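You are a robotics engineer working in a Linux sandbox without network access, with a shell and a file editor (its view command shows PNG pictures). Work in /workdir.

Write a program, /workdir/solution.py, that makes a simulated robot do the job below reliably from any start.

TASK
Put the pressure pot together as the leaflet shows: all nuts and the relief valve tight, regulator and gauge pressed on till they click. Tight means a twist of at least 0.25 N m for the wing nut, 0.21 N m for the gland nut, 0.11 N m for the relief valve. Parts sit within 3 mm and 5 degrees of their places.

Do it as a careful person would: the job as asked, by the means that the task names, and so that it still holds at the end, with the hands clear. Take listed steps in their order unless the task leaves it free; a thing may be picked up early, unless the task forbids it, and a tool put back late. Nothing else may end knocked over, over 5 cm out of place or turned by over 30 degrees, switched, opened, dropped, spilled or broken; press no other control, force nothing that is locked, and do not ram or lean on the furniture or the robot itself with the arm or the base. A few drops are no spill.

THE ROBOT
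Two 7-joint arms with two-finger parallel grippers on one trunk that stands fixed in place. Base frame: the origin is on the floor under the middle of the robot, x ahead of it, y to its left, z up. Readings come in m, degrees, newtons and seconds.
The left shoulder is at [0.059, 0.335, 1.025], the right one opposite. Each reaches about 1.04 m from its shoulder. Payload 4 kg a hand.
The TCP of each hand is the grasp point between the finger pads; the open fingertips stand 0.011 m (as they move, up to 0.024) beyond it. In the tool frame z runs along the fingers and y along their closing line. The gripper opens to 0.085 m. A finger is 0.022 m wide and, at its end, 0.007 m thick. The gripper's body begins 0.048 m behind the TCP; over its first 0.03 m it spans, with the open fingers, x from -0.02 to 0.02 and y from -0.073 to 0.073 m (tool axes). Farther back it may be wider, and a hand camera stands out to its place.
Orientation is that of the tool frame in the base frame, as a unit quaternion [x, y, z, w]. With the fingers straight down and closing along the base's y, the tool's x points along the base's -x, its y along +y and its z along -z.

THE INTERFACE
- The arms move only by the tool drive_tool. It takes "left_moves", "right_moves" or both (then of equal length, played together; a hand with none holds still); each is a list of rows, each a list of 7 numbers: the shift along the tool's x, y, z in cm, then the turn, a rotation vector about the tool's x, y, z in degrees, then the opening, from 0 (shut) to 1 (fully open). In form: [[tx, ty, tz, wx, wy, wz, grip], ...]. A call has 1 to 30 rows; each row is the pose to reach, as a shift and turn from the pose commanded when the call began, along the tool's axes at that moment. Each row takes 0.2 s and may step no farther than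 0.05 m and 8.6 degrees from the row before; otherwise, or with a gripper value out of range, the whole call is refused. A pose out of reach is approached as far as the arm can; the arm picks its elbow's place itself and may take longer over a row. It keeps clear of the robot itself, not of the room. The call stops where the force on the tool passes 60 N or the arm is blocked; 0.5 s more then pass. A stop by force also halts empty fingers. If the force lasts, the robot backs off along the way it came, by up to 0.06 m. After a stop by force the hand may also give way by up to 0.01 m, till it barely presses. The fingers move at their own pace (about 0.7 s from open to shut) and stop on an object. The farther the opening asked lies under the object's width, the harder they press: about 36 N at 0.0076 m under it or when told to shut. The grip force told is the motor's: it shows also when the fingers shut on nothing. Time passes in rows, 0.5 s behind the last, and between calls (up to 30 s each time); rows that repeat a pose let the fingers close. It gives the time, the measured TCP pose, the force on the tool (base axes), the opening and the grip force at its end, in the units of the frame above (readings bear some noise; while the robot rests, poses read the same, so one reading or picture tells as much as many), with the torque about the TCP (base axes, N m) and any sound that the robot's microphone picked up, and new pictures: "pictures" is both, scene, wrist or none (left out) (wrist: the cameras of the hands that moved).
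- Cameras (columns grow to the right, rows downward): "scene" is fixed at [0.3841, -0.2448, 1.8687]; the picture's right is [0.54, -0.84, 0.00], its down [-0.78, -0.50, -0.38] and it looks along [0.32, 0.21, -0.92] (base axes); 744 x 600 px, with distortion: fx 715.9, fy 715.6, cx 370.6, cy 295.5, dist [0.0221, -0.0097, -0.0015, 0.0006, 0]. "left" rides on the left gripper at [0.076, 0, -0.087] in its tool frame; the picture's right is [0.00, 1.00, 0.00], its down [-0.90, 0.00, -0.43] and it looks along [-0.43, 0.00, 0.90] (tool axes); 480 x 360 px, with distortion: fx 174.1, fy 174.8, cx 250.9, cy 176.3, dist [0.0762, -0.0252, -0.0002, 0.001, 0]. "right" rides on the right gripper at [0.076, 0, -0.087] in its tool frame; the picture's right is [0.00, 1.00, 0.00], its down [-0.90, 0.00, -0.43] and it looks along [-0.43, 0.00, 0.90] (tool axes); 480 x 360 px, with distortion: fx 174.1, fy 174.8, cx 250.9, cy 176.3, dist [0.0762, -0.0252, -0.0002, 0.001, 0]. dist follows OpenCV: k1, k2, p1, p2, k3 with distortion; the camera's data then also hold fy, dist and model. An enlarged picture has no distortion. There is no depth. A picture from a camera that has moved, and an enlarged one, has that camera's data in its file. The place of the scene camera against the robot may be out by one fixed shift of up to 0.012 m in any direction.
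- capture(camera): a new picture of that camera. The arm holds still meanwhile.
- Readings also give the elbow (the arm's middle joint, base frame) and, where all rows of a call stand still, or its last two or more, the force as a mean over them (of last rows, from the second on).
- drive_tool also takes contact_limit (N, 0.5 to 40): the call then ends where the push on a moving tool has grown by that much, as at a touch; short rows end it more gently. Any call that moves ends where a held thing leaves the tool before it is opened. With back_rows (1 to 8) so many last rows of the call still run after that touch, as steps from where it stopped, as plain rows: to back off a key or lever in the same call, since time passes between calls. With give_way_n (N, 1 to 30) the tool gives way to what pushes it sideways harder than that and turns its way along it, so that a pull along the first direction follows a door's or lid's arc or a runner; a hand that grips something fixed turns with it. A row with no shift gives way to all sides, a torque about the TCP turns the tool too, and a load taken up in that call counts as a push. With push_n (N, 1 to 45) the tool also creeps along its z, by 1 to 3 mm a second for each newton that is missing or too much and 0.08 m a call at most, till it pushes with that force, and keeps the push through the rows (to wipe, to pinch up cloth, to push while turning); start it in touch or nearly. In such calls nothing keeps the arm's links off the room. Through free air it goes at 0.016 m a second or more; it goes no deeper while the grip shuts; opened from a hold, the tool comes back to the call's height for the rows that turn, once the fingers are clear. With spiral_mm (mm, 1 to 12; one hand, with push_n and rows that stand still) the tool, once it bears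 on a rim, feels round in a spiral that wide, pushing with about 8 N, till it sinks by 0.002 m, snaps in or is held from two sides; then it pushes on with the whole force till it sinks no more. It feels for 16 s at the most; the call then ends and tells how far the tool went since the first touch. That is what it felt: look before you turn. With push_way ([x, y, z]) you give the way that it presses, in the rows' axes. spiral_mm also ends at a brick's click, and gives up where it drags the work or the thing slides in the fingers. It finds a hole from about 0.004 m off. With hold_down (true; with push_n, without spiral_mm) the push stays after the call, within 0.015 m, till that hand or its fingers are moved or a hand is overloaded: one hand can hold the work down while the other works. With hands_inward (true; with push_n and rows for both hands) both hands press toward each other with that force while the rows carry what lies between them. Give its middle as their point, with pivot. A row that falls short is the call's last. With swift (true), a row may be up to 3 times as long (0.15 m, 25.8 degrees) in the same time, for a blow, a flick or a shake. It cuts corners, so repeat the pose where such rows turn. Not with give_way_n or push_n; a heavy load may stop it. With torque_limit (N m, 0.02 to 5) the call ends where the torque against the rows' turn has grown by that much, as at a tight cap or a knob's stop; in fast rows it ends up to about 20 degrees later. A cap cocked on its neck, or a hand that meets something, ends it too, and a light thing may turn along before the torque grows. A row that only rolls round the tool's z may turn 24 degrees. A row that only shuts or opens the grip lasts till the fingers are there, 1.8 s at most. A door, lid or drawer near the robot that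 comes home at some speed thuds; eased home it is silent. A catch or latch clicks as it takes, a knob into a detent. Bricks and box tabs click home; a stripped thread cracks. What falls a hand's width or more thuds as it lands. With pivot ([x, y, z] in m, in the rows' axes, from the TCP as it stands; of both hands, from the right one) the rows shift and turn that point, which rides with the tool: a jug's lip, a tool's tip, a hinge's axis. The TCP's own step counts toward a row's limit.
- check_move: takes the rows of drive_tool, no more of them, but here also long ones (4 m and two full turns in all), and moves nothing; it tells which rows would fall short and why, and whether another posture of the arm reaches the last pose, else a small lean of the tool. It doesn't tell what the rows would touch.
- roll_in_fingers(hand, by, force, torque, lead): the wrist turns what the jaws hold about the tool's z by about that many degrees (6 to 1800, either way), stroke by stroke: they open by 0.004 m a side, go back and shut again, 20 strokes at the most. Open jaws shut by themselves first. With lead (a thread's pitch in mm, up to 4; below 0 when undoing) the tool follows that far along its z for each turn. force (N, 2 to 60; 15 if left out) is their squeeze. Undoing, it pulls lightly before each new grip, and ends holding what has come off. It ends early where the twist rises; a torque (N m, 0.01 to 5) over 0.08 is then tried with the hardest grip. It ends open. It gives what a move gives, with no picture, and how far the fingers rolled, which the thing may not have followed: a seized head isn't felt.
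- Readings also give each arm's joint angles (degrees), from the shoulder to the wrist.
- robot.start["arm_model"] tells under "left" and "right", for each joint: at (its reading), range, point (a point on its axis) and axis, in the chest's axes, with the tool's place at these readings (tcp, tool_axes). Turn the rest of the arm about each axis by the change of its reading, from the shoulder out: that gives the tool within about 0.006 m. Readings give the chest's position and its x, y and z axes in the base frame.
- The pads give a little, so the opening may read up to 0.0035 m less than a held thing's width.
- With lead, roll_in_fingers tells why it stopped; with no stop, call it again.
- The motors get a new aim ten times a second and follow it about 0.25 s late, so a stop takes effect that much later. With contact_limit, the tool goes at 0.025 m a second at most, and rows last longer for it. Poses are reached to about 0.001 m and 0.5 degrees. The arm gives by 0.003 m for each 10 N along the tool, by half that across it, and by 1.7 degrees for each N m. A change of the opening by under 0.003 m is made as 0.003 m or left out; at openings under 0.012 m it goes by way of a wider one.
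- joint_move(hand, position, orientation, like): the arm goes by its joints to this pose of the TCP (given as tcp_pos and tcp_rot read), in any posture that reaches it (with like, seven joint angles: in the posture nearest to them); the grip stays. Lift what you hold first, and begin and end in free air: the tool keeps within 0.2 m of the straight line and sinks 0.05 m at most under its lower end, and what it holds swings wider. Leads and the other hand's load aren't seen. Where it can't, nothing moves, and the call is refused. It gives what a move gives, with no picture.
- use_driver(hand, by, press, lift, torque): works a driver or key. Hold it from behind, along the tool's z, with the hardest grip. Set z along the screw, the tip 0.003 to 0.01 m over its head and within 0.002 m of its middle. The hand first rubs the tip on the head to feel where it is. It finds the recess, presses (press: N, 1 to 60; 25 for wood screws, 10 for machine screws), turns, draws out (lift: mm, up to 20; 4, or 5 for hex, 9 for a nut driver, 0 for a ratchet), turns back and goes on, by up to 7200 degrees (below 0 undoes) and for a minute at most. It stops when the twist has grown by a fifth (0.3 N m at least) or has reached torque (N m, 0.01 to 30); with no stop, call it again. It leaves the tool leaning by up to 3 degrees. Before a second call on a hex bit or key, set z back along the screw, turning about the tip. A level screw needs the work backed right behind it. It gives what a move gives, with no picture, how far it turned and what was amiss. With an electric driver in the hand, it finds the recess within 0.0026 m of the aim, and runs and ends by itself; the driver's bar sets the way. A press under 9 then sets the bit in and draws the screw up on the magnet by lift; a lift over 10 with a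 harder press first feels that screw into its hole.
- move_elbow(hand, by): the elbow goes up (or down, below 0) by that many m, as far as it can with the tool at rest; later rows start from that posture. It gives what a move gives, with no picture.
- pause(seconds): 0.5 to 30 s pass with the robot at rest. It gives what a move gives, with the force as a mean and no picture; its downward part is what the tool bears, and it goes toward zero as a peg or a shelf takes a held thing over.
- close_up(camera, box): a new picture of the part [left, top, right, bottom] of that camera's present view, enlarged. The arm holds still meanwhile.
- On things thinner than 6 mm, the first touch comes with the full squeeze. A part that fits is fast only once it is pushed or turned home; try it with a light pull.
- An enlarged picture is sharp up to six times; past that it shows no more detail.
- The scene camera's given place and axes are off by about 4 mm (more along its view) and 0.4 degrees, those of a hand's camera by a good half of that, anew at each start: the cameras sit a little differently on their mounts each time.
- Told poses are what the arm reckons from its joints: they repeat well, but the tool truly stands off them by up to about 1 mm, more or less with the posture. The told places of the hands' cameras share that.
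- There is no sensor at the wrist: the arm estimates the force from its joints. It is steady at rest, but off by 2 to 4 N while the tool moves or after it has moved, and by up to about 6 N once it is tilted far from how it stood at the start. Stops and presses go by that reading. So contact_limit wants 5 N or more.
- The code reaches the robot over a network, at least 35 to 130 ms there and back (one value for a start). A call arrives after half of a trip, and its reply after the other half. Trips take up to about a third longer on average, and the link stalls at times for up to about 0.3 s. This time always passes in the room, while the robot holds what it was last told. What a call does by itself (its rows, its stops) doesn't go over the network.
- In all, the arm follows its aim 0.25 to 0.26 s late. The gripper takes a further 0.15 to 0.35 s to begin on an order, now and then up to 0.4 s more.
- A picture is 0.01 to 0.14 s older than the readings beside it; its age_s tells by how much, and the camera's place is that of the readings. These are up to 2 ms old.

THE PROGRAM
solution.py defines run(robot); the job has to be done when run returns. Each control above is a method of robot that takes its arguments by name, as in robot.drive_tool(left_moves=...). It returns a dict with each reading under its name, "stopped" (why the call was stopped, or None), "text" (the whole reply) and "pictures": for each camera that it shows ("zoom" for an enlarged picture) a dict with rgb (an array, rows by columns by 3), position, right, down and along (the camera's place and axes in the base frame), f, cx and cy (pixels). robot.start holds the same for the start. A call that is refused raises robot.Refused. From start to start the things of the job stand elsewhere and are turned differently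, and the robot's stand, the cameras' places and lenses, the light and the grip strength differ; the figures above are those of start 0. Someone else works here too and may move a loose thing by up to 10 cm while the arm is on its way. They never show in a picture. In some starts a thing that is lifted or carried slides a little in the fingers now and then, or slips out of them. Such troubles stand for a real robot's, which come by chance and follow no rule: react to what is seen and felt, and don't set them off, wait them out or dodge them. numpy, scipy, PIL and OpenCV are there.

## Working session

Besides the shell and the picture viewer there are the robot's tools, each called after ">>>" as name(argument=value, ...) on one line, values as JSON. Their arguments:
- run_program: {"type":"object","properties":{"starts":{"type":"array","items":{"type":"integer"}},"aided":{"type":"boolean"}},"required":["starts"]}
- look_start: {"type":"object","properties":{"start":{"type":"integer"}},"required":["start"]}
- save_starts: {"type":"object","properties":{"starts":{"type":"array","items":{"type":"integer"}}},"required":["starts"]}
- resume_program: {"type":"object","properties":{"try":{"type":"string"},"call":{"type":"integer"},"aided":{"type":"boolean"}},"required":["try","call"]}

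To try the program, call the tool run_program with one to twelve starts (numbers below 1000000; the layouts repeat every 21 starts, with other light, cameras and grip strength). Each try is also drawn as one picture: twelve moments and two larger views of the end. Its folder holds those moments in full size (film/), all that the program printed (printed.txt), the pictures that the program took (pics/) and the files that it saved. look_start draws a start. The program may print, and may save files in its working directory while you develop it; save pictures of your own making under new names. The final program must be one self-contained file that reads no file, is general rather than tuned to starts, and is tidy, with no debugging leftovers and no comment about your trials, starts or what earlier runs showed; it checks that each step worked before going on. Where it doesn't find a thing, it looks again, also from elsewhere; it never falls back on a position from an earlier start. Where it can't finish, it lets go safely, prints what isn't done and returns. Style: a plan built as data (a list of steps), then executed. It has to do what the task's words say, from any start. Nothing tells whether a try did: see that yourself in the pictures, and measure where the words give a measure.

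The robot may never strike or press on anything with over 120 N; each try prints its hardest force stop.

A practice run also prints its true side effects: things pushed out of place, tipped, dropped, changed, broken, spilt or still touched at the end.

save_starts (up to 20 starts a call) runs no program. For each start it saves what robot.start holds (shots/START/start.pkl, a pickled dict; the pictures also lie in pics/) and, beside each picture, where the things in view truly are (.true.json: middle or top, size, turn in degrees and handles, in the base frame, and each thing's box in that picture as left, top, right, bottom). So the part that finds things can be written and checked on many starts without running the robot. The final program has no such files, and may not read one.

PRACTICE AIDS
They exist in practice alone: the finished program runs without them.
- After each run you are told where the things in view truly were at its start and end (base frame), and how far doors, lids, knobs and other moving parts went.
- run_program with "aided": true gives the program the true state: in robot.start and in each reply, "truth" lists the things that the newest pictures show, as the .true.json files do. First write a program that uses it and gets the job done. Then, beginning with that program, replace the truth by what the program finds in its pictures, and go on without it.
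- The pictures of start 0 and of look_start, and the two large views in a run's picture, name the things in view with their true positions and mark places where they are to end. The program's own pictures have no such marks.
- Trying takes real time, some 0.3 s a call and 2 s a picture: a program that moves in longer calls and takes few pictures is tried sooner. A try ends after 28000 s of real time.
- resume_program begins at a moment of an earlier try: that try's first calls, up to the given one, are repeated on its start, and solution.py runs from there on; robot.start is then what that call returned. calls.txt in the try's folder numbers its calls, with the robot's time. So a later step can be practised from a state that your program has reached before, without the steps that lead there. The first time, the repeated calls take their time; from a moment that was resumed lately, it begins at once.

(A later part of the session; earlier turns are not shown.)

```bash
cd /workdir; L=runs/037_start134/log.txt; sed -n '209,262p' $L | grep -E "fit|cands|made" | cut -c1-150; cat dev/fits.py; sed -n '34,75p' $L | cut -c1-200
```

```text
  cands tube 0.36 (593 84 785) t61; tube 0.26 (600 108 750) t89; tube 0.25 (600 135 756) t85; tube 0.24x (561 177 821) t0;
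  made out tube q0.40 (603.9 178.5 748.1) yaw 101.7 tilt 90.3 TRUE+32.3+54.5+3.3 t92
  fit38 make_out tube (603.9 178.5 748.1) yaw 101.7 tilt 90.3 q0.40 d+0.0+0.0+0.0 TRUE+29.1-21.5-10.1 y+0 t92
  made out tube q0.40 (604.3 185.1 747.7) yaw -94.0 tilt 88.6 TRUE+31.9+47.8+1.5 t92
  fit39 make_out tube (604.3 185.1 747.7) yaw -94.0 tilt 88.6 q0.40 d+0.0+0.0+0.0 TRUE+28.7-28.1-9.7 y-0 t92
  made out tube q0.38 (604.3 176.4 748.0) yaw -95.6 tilt 89.8 TRUE+31.9+56.5+2.7 t92
  fit40 make_out tube (604.3 176.4 748.0) yaw -95.6 tilt 89.8 q0.38 d+0.0+0.0+0.0 TRUE+28.7-19.4-10.0 y-0 t92
  cands tube 0.32x (574 -42 936) t0; tube 0.31x (574 -42 936) t0; tube 0.14 (561 27 931) t0;
  cands tube 0.50 (756 -443 786) t60; tube 0.50 (749 -426 783) t62; tube 0.47 (750 -426 781) t64; tube 0.46 (751 -431 785) t60;
  made out tube q0.48 (786.4 -487.1 749.9) yaw 110.2 tilt 88.9 TRUE-123.4+574.3-0.3 t92
  fit41 make_out tube (786.4 -487.1 749.9) yaw 110.2 tilt 88.9 q0.48 d+0.0+0.0+0.0 TRUE-153.4+644.1-11.9 y+0 t92
import sys,glob,cv2,numpy as np,os
run=sys.argv[1]
run=sorted(glob.glob('/workdir/runs/*'))[int(run)] if run.startswith('-') else glob.glob('/workdir/runs/%03d_*%s'%(int(run.split('_')[0]),'start'+run.split('_')[1] if '_' in run else ''))[0]
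f=[]
for part in sys.argv[2].split(','):
    a,b=(part.split('-')*2)[:2]
    for i in range(int(a),int(b)+1): f+=sorted(glob.glob(run+'/fit%03d_*.jpg'%i))
cols=int(sys.argv[3]) if len(sys.argv)>3 else 3; W=int(sys.argv[4]) if len(sys.argv)>4 else 480
ims=[cv2.resize(cv2.imread(x),(W,W*3//4),interpolation=cv2.INTER_AREA) for x in f]
while len(ims)%cols: ims.append(np.zeros_like(ims[0]))
cv2.imwrite('/tmp/a.png',np.vstack([np.hstack(ims[i:i+cols]) for i in range(0,len(ims),cols)])); print(run,len(f))
> pick washer
> pick_fallen washer
  #33 t360 r n21  (614.6 -240.0 897.6) yaw-166.6 ln20.8 F 0 -0 2 Mz 0.09 gap31.6/0 q50,3 
  #34 t362 r n7  (618.8 -242.9 897.6) yaw-125.4 ln27.0 F 0 -0 2 Mz 0.21 gap31.6/0 q39,43 
  #35 t363 r n5  (618.6 -243.4 811.7) yaw-125.2 ln27.2 F -1 -1 2 Mz 0.31 gap31.6/0 q45,44 
  #36 t364 r n1  (613.3 -239.0 799.6) yaw-125.2 ln27.1 F 1 -2 1 Mz 0.30 gap31.6/0 q48,44 
  #37 t365 r n1 con=7 (605.7 -234.1 781.0) yaw-125.3 ln27.1 F -1 -0 3 Mz 0.32 gap31.6/0 q51,43 
  #38 t367 r n1  (605.7 -234.0 781.8) yaw-125.2 ln27.2 F -1 0 3 Mz 0.37 gap18.0/0 q51,43 
  #39 t368 r n1  (605.6 -234.0 780.5) yaw-125.2 ln27.2 F -0 -0 3 Mz 0.27 gap32.0/0 q51,43 
!! trouble: the fingers didn't close on the washer
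> recover
> search
  #40 t370 r n5  (606.4 -233.9 898.1) yaw-125.1 ln27.1 F -1 -1 1 Mz 0.23 gap31.6/0 q45,41 
  #41 t373 r n16  (468.3 -228.7 1008.7) yaw-179.9 ln25.7 F 3 -2 1 Mz -0.24 gap85.2/0 q117,-32 
  cands washer 0.92x (531 -300 750) t20; washer 0.90x (532 -300 746) t0; washer 0.86x (529 -233 750) t19; washer 0.86x (599 -225 750) t20;
> examine washer 
  #44 t378 r n7  (598.6 -225.7 897.9) yaw-168.7 ln0.2 F -3 0 2 Mz 0.02 gap85.2/0 q76,-12 
  #47 t383 r n14  (598.6 -225.2 898.1) yaw101.4 ln0.1 F 1 -0 0 Mz -0.02 gap85.2/0 q77,-89 
  #50 t389 r n21  (598.7 -225.4 898.4) yaw-102.0 ln0.2 F 0 -0 2 Mz -0.09 gap85.2/0 q76,46 
  #51 t390 r n4  (598.7 -225.5 897.8) yaw-78.7 ln0.1 F -1 0 1 Mz -0.02 gap85.2/0 q76,67 
  made out washer q0.55 (598.6 -224.8 754.3) yaw 27.5 tilt 30.4 TRUE+0.4+0.5-1.0 t31
  fit7 make_out washer (598.6 -224.8 754.3) yaw 27.5 tilt 30.4 q0.55 d+0.0+0.0+0.0 TRUE+1.4+0.8-8.3 y-0 t31
> pick washer
> pick_fallen washer
  #54 t410 r n21  (622.4 -217.8 897.3) yaw168.5 ln26.3 F -1 -2 -1 Mz -0.03 gap32.0/0 q19,-23 right hand out of reach, approached as far as the arm can: row 19 (row 19: joint 6 at its end (1 is at the 
!! trouble: a move was refused: row 1 steps farther than a row can; nothing moved
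> recover
> search
> pick washer
> pick_fallen washer
  #56 t417 r n16  (623.6 -230.7 898.1) yaw73.6 ln26.0 F -2 0 1 Mz 0.21 gap32.0/0 q28,-111 
  #57 t419 r n5  (623.0 -229.9 811.0) yaw73.6 ln26.1 F -0 1 0 Mz 0.27 gap32.0/0 q35,-108 
  #58 t420 r n1  (617.1 -228.2 799.2) yaw73.6 ln26.1 F -1 -2 1 Mz -0.07 gap32.0/0 q39,-108 
  #59 t421 r n1 con=7 (608.0 -226.0 780.9) yaw73.6 ln26.1 F 1 -1 2 Mz 0.33 gap32.0/0 q43,-107 
  #60 t422 r n1  (608.2 -226.6 780.5) yaw73.6 ln26.1 F -1 0 1 Mz 0.44 gap18.0/0 q43,-107 
  #61 t423 r n1  (608.2 -226.6 780.6) yaw73.6 ln26.1 F -1 0 1 Mz 0.43 gap32.0/0 q43,-107 
!! trouble: the fingers didn't close on the washer
> recover
> search
  #62 t425 r n5  (608.7 -226.5 898.2) yaw73.6 ln26.0 F 0 -1 -0 Mz 0.04 gap32.0/0 q36,-110 
  #63 t430 r n21  (471.2 -224.1 1007.7) yaw177.9 ln24.7 F 0 -1 0 Mz 0.00 gap85.2/0 q116,-33 
  #64 t430 r n1  (468.4 -224.1 1009.0) yaw179.5 ln25.5 F 0 -1 0 Mz -0.03 gap85.2/0 q116,-32 
```

```bash
cd /workdir; python3 dev/fits.py 37 6-8,38,40,41 3 480
```

```text
/workdir/runs/037_start134 6
```

View /tmp/a.png

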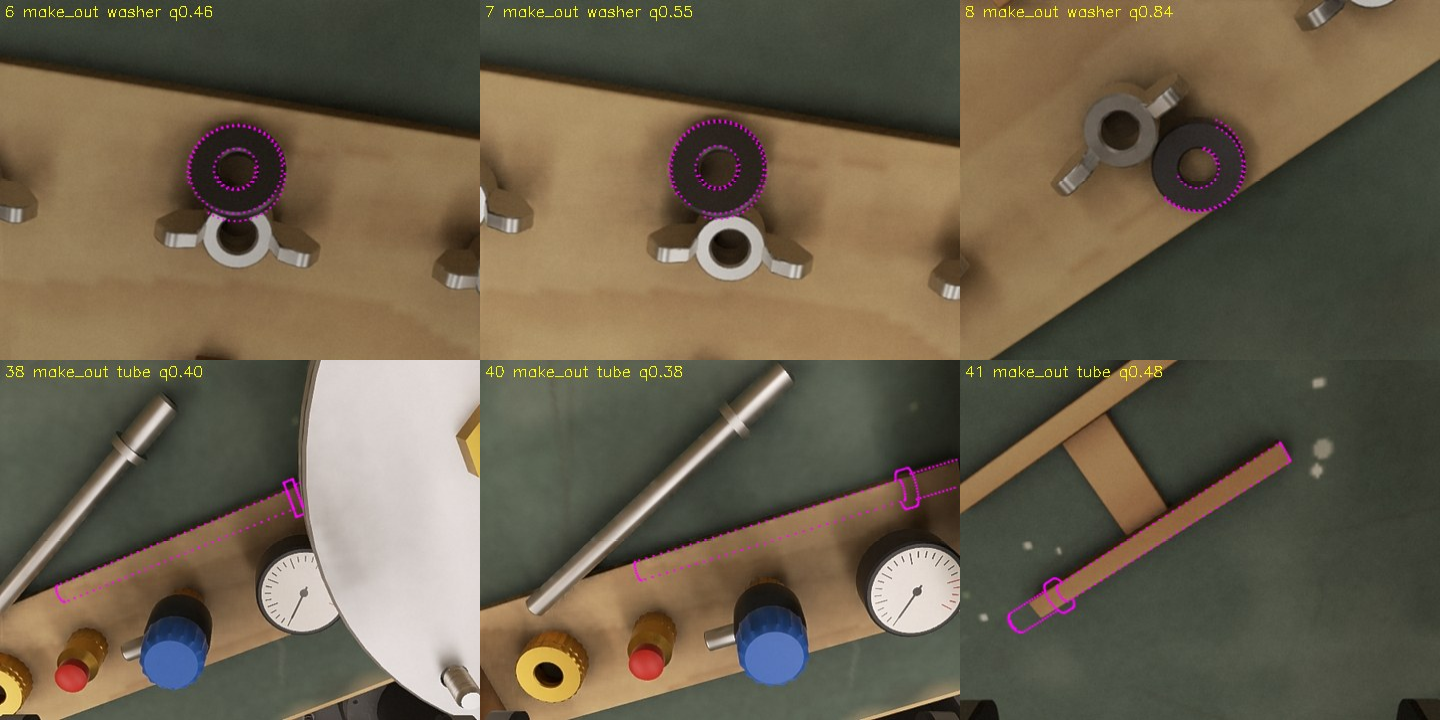

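```bash
cd /workdir; ls; wc -l src/*; cat src/10_head* src/20_shapes*
```

```text
__pycache__
dev
pics
runs
shots
solution.py
src
start0
   94 src/10_head.py
  159 src/20_shapes.py
  266 src/30_vision.py
  239 src/40_hand.py
   70 src/50_plan.py
  317 src/60_bench.py
  306 src/70_crew.py
  467 src/75_job.py
   13 src/80_run.py
 1931 total
"""Puts the pressure pot together as its leaflet shows."""
import re
from contextlib import suppress
from dataclasses import dataclass, field
from functools import lru_cache
from itertools import product

import cv2
import numpy as np
from scipy.ndimage import gaussian_filter1d, map_coordinates
from scipy.spatial.transform import Rotation

MM = 0.001
UP = np.array([0.0, 0.0, 1.0])
BALL = np.vstack([np.eye(3), -np.eye(3)])
BENCH = 0.74


# ---------------------------------------------------------------- poses

def unit(v):
    v = np.asarray(v, float)
    return v / np.maximum(np.linalg.norm(v, axis=-1, keepdims=True), 1e-12)


def turn(axis, degrees):
    return Rotation.from_rotvec(np.asarray(axis, float) * degrees, degrees=True).as_matrix()


def heading(v):
    return float(np.degrees(np.arctan2(v[1], v[0])))


def toward(degrees):
    return np.array([np.cos(np.radians(degrees)), np.sin(np.radians(degrees)), 0.0])


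def wrap(degrees, period=360.0):
    return (degrees + period / 2) % period - period / 2


def flat(v):
    """The length of a vector as seen from above."""
    return float(np.hypot(v[0], v[1]))


def degrees_between(a, b):
    return float(np.degrees(np.arccos(np.clip(np.dot(a, b), -1, 1))))


class Pose:
    """A frame: its origin p and its axes R (columns)."""

    def __init__(self, p=(0, 0, 0), R=None):
        self.p = np.array(p, float)
        self.R = np.eye(3) if R is None else np.array(R, float)

    @staticmethod
    def upright(p, yaw=0.0):
        return Pose(p, turn(UP, yaw))

    def __matmul__(self, other):
        return Pose(self(other.p), self.R @ other.R)

    def __call__(self, points):
        return np.asarray(points, float) @ self.R.T + self.p

    def inverse(self):
        return Pose(-self.R.T @ self.p, self.R.T)

    def shifted(self, by):
        return Pose(self.p + by, self.R)

    def at_height(self, z):
        return Pose([*self.p[:2], z], self.R)

    def turned(self, R):
        return Pose(self.p, R @ self.R)

    def swung(self, R, about):
        return Pose(R @ (self.p - about) + about, R @ self.R)

    def spun(self, degrees):
        """Turned about its own z."""
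        return Pose(self.p, self.R @ turn(UP, degrees))

    @property
    def yaw(self):
        return heading(self.R[:, 0])

    @property
    def tilt(self):
        return degrees_between(self.R[:, 2], UP)

# ---------------------------------------------------------------- what the parts look like
# Sizes are in mm, from the middle of a part's underside. An edge has a look: the cue (a colour
# measure) that steps across it, and whether that is higher or lower inside. It may show only on
# the side of the part that is near the camera, or only on the far one.

LIGHTER, DARKER, RED, NOT_RED, BLUE, BRASS = (0, 1), (0, -1), (1, 1), (1, -1), (2, 1), (3, 1)
ANY = (-1, 0)
ALL, NEAR, FAR = 0, 1, -1


def edge_rows(points, along, outward, look, side):
    return np.column_stack([points * MM, unit(along), unit(outward), np.tile([*look, side], (len(points), 1))])


def ring(z, r, look, side=ALL, at=(0, 0), n=None):
    n = n or int(np.clip(5 * r, 24, 120))
    a = (np.arange(n) + 0.5) * 2 * np.pi / n
    out = np.column_stack([np.cos(a), np.sin(a), 0 * a])
    return edge_rows(out * r + [*at, z], np.cross(UP, out), out, look, side)


def line(a, b, outward, look, side=ALL, n=6):
    a, b = np.array(a, float), np.array(b, float)
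    points = a + (b - a) * ((np.arange(n) + 0.5) / n)[:, None]
    return edge_rows(points, np.tile(b - a, (n, 1)), np.tile(outward, (n, 1)), look, side)


def drum(z0, z1, r, look, at=(0, 0)):
    """The outline of an upright cylinder."""
    return np.vstack([ring(z1, r, look, FAR, at), ring(z0, r, look, NEAR, at)])


def hexagon(z, r, look, side, at):
    corners = [toward(a) * r + [*at, z] for a in range(0, 420, 60)]
    return np.vstack([line(p + 0.1 * (q - p), q + 0.1 * (p - q), np.cross(q - p, UP), look, side, n=5)
                      for p, q in zip(corners, corners[1:])])


def wings():
    corners = [(15, 4), (19, 14), (15, 19.7), (10, 18)]
    return np.vstack([line((x, s * r0, z0), (x, s * r1, z1), (x, 0, 0), ANY, n=5)
                      for s in (1, -1) for x in (2, -2) for (r0, z0), (r1, z1) in zip(corners, corners[1:])])


def raised(edges, z):
    return edges + np.eye(edges.shape[1])[2] * z * MM


@dataclass
class Shape:
    body: np.ndarray                     # edges that look the same however the part is turned
    solids: list                         # upright cylinders (x, y, r, z0, z1)
    marks: np.ndarray = None             # edges that tell how it is turned
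    flanks: list = field(default_factory=list)   # (x, y, r, z0, z1, look): sides of cylinders
    period: float = 360.0
    sketch: np.ndarray = None            # edges to search by, where the body's are too fine for that
    profiles: tuple = ()                 # (look, corners (r, z) from the bottom up) of turned bodies, for any side

    def __post_init__(self):
        self.solids = np.array(self.solids, float).reshape(-1, 5) * MM
        self.radius = float(max(np.hypot(x, y) + r for x, y, r, _, _ in self.solids))
        self.height = float(self.solids[:, 4].max())
        self.middle = UP * self.height / 2
        self.extent = float(np.hypot(self.radius, self.height / 2))

    @property
    def plain(self):
        """The same part as it looks from afar."""
        return Shape(self.body if self.sketch is None else self.sketch, self.solids / MM, profiles=self.profiles)

    def near(self, at, radius):
        """The same part with only the marks round one spot."""
        return Shape(self.marks[np.hypot(*(self.marks[:, :2] / MM - at[:2]).T) < radius], self.solids / MM)


STUDS = [tuple(toward(a)[:2] * 83) for a in (0, 120, -120)]
PIN, VALVE_PORT, REGULATOR_PORT, GAUGE_PORT = (-86.4, 0), (-45, 0), (24, 38), (24, -38)
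PORTS = {VALVE_PORT: (5, 23.5), REGULATOR_PORT: (5.7, 27), GAUGE_PORT: (4, 27)}      # radius and top
LID_SEAT = 104
NEEDLE, ACROSS_NEEDLE = toward(135), toward(225)
STUD_TIPS = [ring(125.5, 2.95, ANY, at=at) for at in STUDS]
FLANGE = ring(94.5, 95.7, LIGHTER, NEAR)
LID_MARKS = np.vstack([ring(6, 7.7, RED, at=PIN), ring(33.3, 5.3, DARKER), ring(34, 6.2, DARKER)]
                      + [hexagon(z, r, BRASS, side, at) for at in PORTS for z, r, side in ((14, 10.2, FAR), (6.2, 10, NEAR))]
                      + [ring(top, r - 1.1, ANY, at=at) for at, (r, top) in PORTS.items()])
LID_SOLIDS = [(0, 0, 95.2, 0, 6), (0, 0, 13, 6, 25), (0, 0, 10, 25, 33.3)] + [(*at, 9, 6, 14) for at in PORTS] \
    + [(*at, r, 14, top - 0.5) for at, (r, top) in PORTS.items()]
POT_SOLIDS = [(0, 0, 65, 0, 94), (0, 0, 95, 94, 100), (*PIN, 3, 100, 111.3)] + [(*at, 4, 100, 123) for at in STUDS]

SHAPES = {
    "pot": Shape(
        np.vstack([ring(100, 95.05, LIGHTER, FAR, n=160), FLANGE]), POT_SOLIDS,
        np.vstack([drum(100, 111.3, 3, RED, PIN)] + STUD_TIPS), [(*PIN, 3, 101, 110.5, RED)]),
    "liner": Shape(
        np.vstack([ring(95, 61.1, LIGHTER, FAR), ring(95, 59.2, DARKER), ring(95, 61.1, ANY, NEAR)]),
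        [(0, 0, 60.5, 0, 95)], sketch=drum(0.5, 95, 60.9, LIGHTER)),
    "gasket": Shape(
        np.vstack([drum(0.3, 3.7, 76.3, RED), ring(3.7, 66, NOT_RED, NEAR)]),
        [(*(toward(a)[:2] * 71), 5, 0, 4) for a in range(0, 360, 10)]),
    "lid": Shape(
        np.vstack([ring(6, 95.2, LIGHTER, FAR, n=160), ring(0.5, 95.7, LIGHTER, NEAR)]), LID_SOLIDS,
        np.vstack([LID_MARKS] + [ring(6, 4.5, DARKER, at=at) for at in STUDS])),
    "closed pot": Shape(
        np.vstack([ring(LID_SEAT + 6, 95.2, LIGHTER, n=160), FLANGE]),
        POT_SOLIDS + [(x, y, r, z0 + LID_SEAT, z1 + LID_SEAT) for x, y, r, z0, z1 in LID_SOLIDS],
        np.vstack([raised(LID_MARKS, LID_SEAT)] + STUD_TIPS)),
    "washer": Shape(
        np.vstack([drum(0.3, 3.4, 10.93, DARKER), ring(4, 10.4, LIGHTER), ring(4, 4.95, DARKER),
                   ring(3.4, 4.38, LIGHTER, NEAR)]), [(0, 0, 11, 0, 4)],
        sketch=np.vstack([drum(0.3, 3.4, 10.93, ANY), ring(3.4, 4.38, ANY)])),
    "wing nut": Shape(
        np.vstack([ring(10.3, 4.31, DARKER, n=48), ring(11, 7.9, ANY)]),
        [(0, 0, 8.5, 0, 10.4)] + [(0, y, 2.2, 4, 19) for y in (-17, -14, -11, 11, 14, 17)],
        wings(), period=180.0),
    "tube": Shape(
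        np.vstack([ring(152, 2.93, DARKER, n=36), ring(152, 4.5, LIGHTER, n=36), ring(150.1, 5.96, ANY, FAR),
                   ring(126.2, 8.8, ANY), ring(121.8, 8.6, ANY, NEAR), ring(0.3, 5, ANY, NEAR)]),
        [(0, 0, 5, 0, 122), (0, 0, 8.8, 122, 126), (0, 0, 6, 126, 150.5), (0, 0, 4.5, 150.5, 152)],
        flanks=[(0, 0, 6, 130, 149, ANY), (0, 0, 5, 3, 115, ANY)]),
    "gland nut": Shape(
        np.vstack([ring(15.3, 7.15, DARKER, n=48), ring(15.3, 14.93, ANY),
                   ring(15.1, 15.3, BRASS, FAR), ring(0.6, 15.5, BRASS, NEAR)]), [(0, 0, 15.5, 0, 15.3)]),
    "valve": Shape(
        np.vstack([ring(33.9, 7.54, RED, FAR), ring(26.6, 6.7, RED, NEAR), ring(22, 9.92, BRASS, FAR),
                   ring(0.7, 10, BRASS, NEAR)]),
        [(0, 0, 10, 0, 22), (0, 0, 7.5, 27, 34), (0, 0, 6, 22, 36)],
        flanks=[(0, 0, 10, 2, 21, BRASS), (0, 0, 7.5, 28, 33, RED)]),
    "regulator": Shape(
        np.vstack([ring(58, 11, LIGHTER), ring(55.6, 13.2, BLUE, FAR), ring(40.5, 13.9, BLUE, NEAR),
                   ring(18.8, 14.87, DARKER, NEAR)]),
        [(0, 0, 11, 0, 18), (0, 0, 15, 18, 39), (0, 0, 13.3, 39, 56), (0, 0, 11, 56, 58), (0, 23, 4, 24, 32)],
        np.vstack([line((x, 18, 28), (x, 27, 28), (x, 0, 0), ANY, n=10) for x in (4.4, -4.4)]
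                  + [line((-3, 28, 29), (3, 28, 29), (0, 1, 0), ANY, n=4)]),
        [(0, 0, 14, 42, 54, BLUE), (0, 0, 15, 20, 37, DARKER)]),
    "gauge": Shape(
        np.vstack([ring(37.3, 17.97, LIGHTER), drum(20, 36, 20.4, DARKER)]),
        [(0, 0, 11, 0, 19), (0, 0, 20.5, 19, 36)],
        np.vstack([line(NEEDLE * 3 + side * 0.45 + UP * 37.3, NEEDLE * 13 + side * 0.45 + UP * 37.3, side, DARKER, n=14)
                   for side in (ACROSS_NEEDLE, -ACROSS_NEEDLE)])),
}


def fallen(kind, face, *profiles):
    return Shape(face, SHAPES[kind].solids / MM, profiles=profiles)


FALLEN = SHAPES | {                      # the parts as they look when they lean or lie
    "liner": fallen("liner", ring(95, 59.2, DARKER), (ANY, (61.1, 0), (61.1, 95))),
    "tube": fallen("tube", ring(152, 2.93, DARKER), (LIGHTER, (4.5, 0.3), (4.5, 122)), (LIGHTER, (8.3, 122), (8.3, 126.3)),
                   (LIGHTER, (5.5, 126.3), (5.5, 150.5), (4.5, 151.7))),
    "gland nut": fallen("gland nut", ring(15.3, 7.15, DARKER), (BRASS, (15.4, 0.3), (15.4, 15.3))),
    "valve": fallen("valve", ring(0, 5, DARKER), (BRASS, (9.9, 0.5), (9.7, 22), (5.2, 26)),
                    (RED, (6, 26), (7.5, 28.6), (7.5, 34), (4.7, 36))),
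    "regulator": fallen("regulator", ring(0, 6, DARKER), (BRASS, (10.1, 0), (10.1, 15.5)),
                        (DARKER, (11, 15.7), (14.9, 18.8), (14.4, 37)), (BLUE, (13.5, 39), (13.5, 55.2), (10.3, 58))),
    "gauge": fallen("gauge", ring(37.3, 17.97, LIGHTER), (BRASS, (10.2, 0.5), (10.2, 17)),
                    (DARKER, (15.7, 18.3), (20.5, 20.3), (20.3, 36.2), (19.2, 37.3))),
}
```

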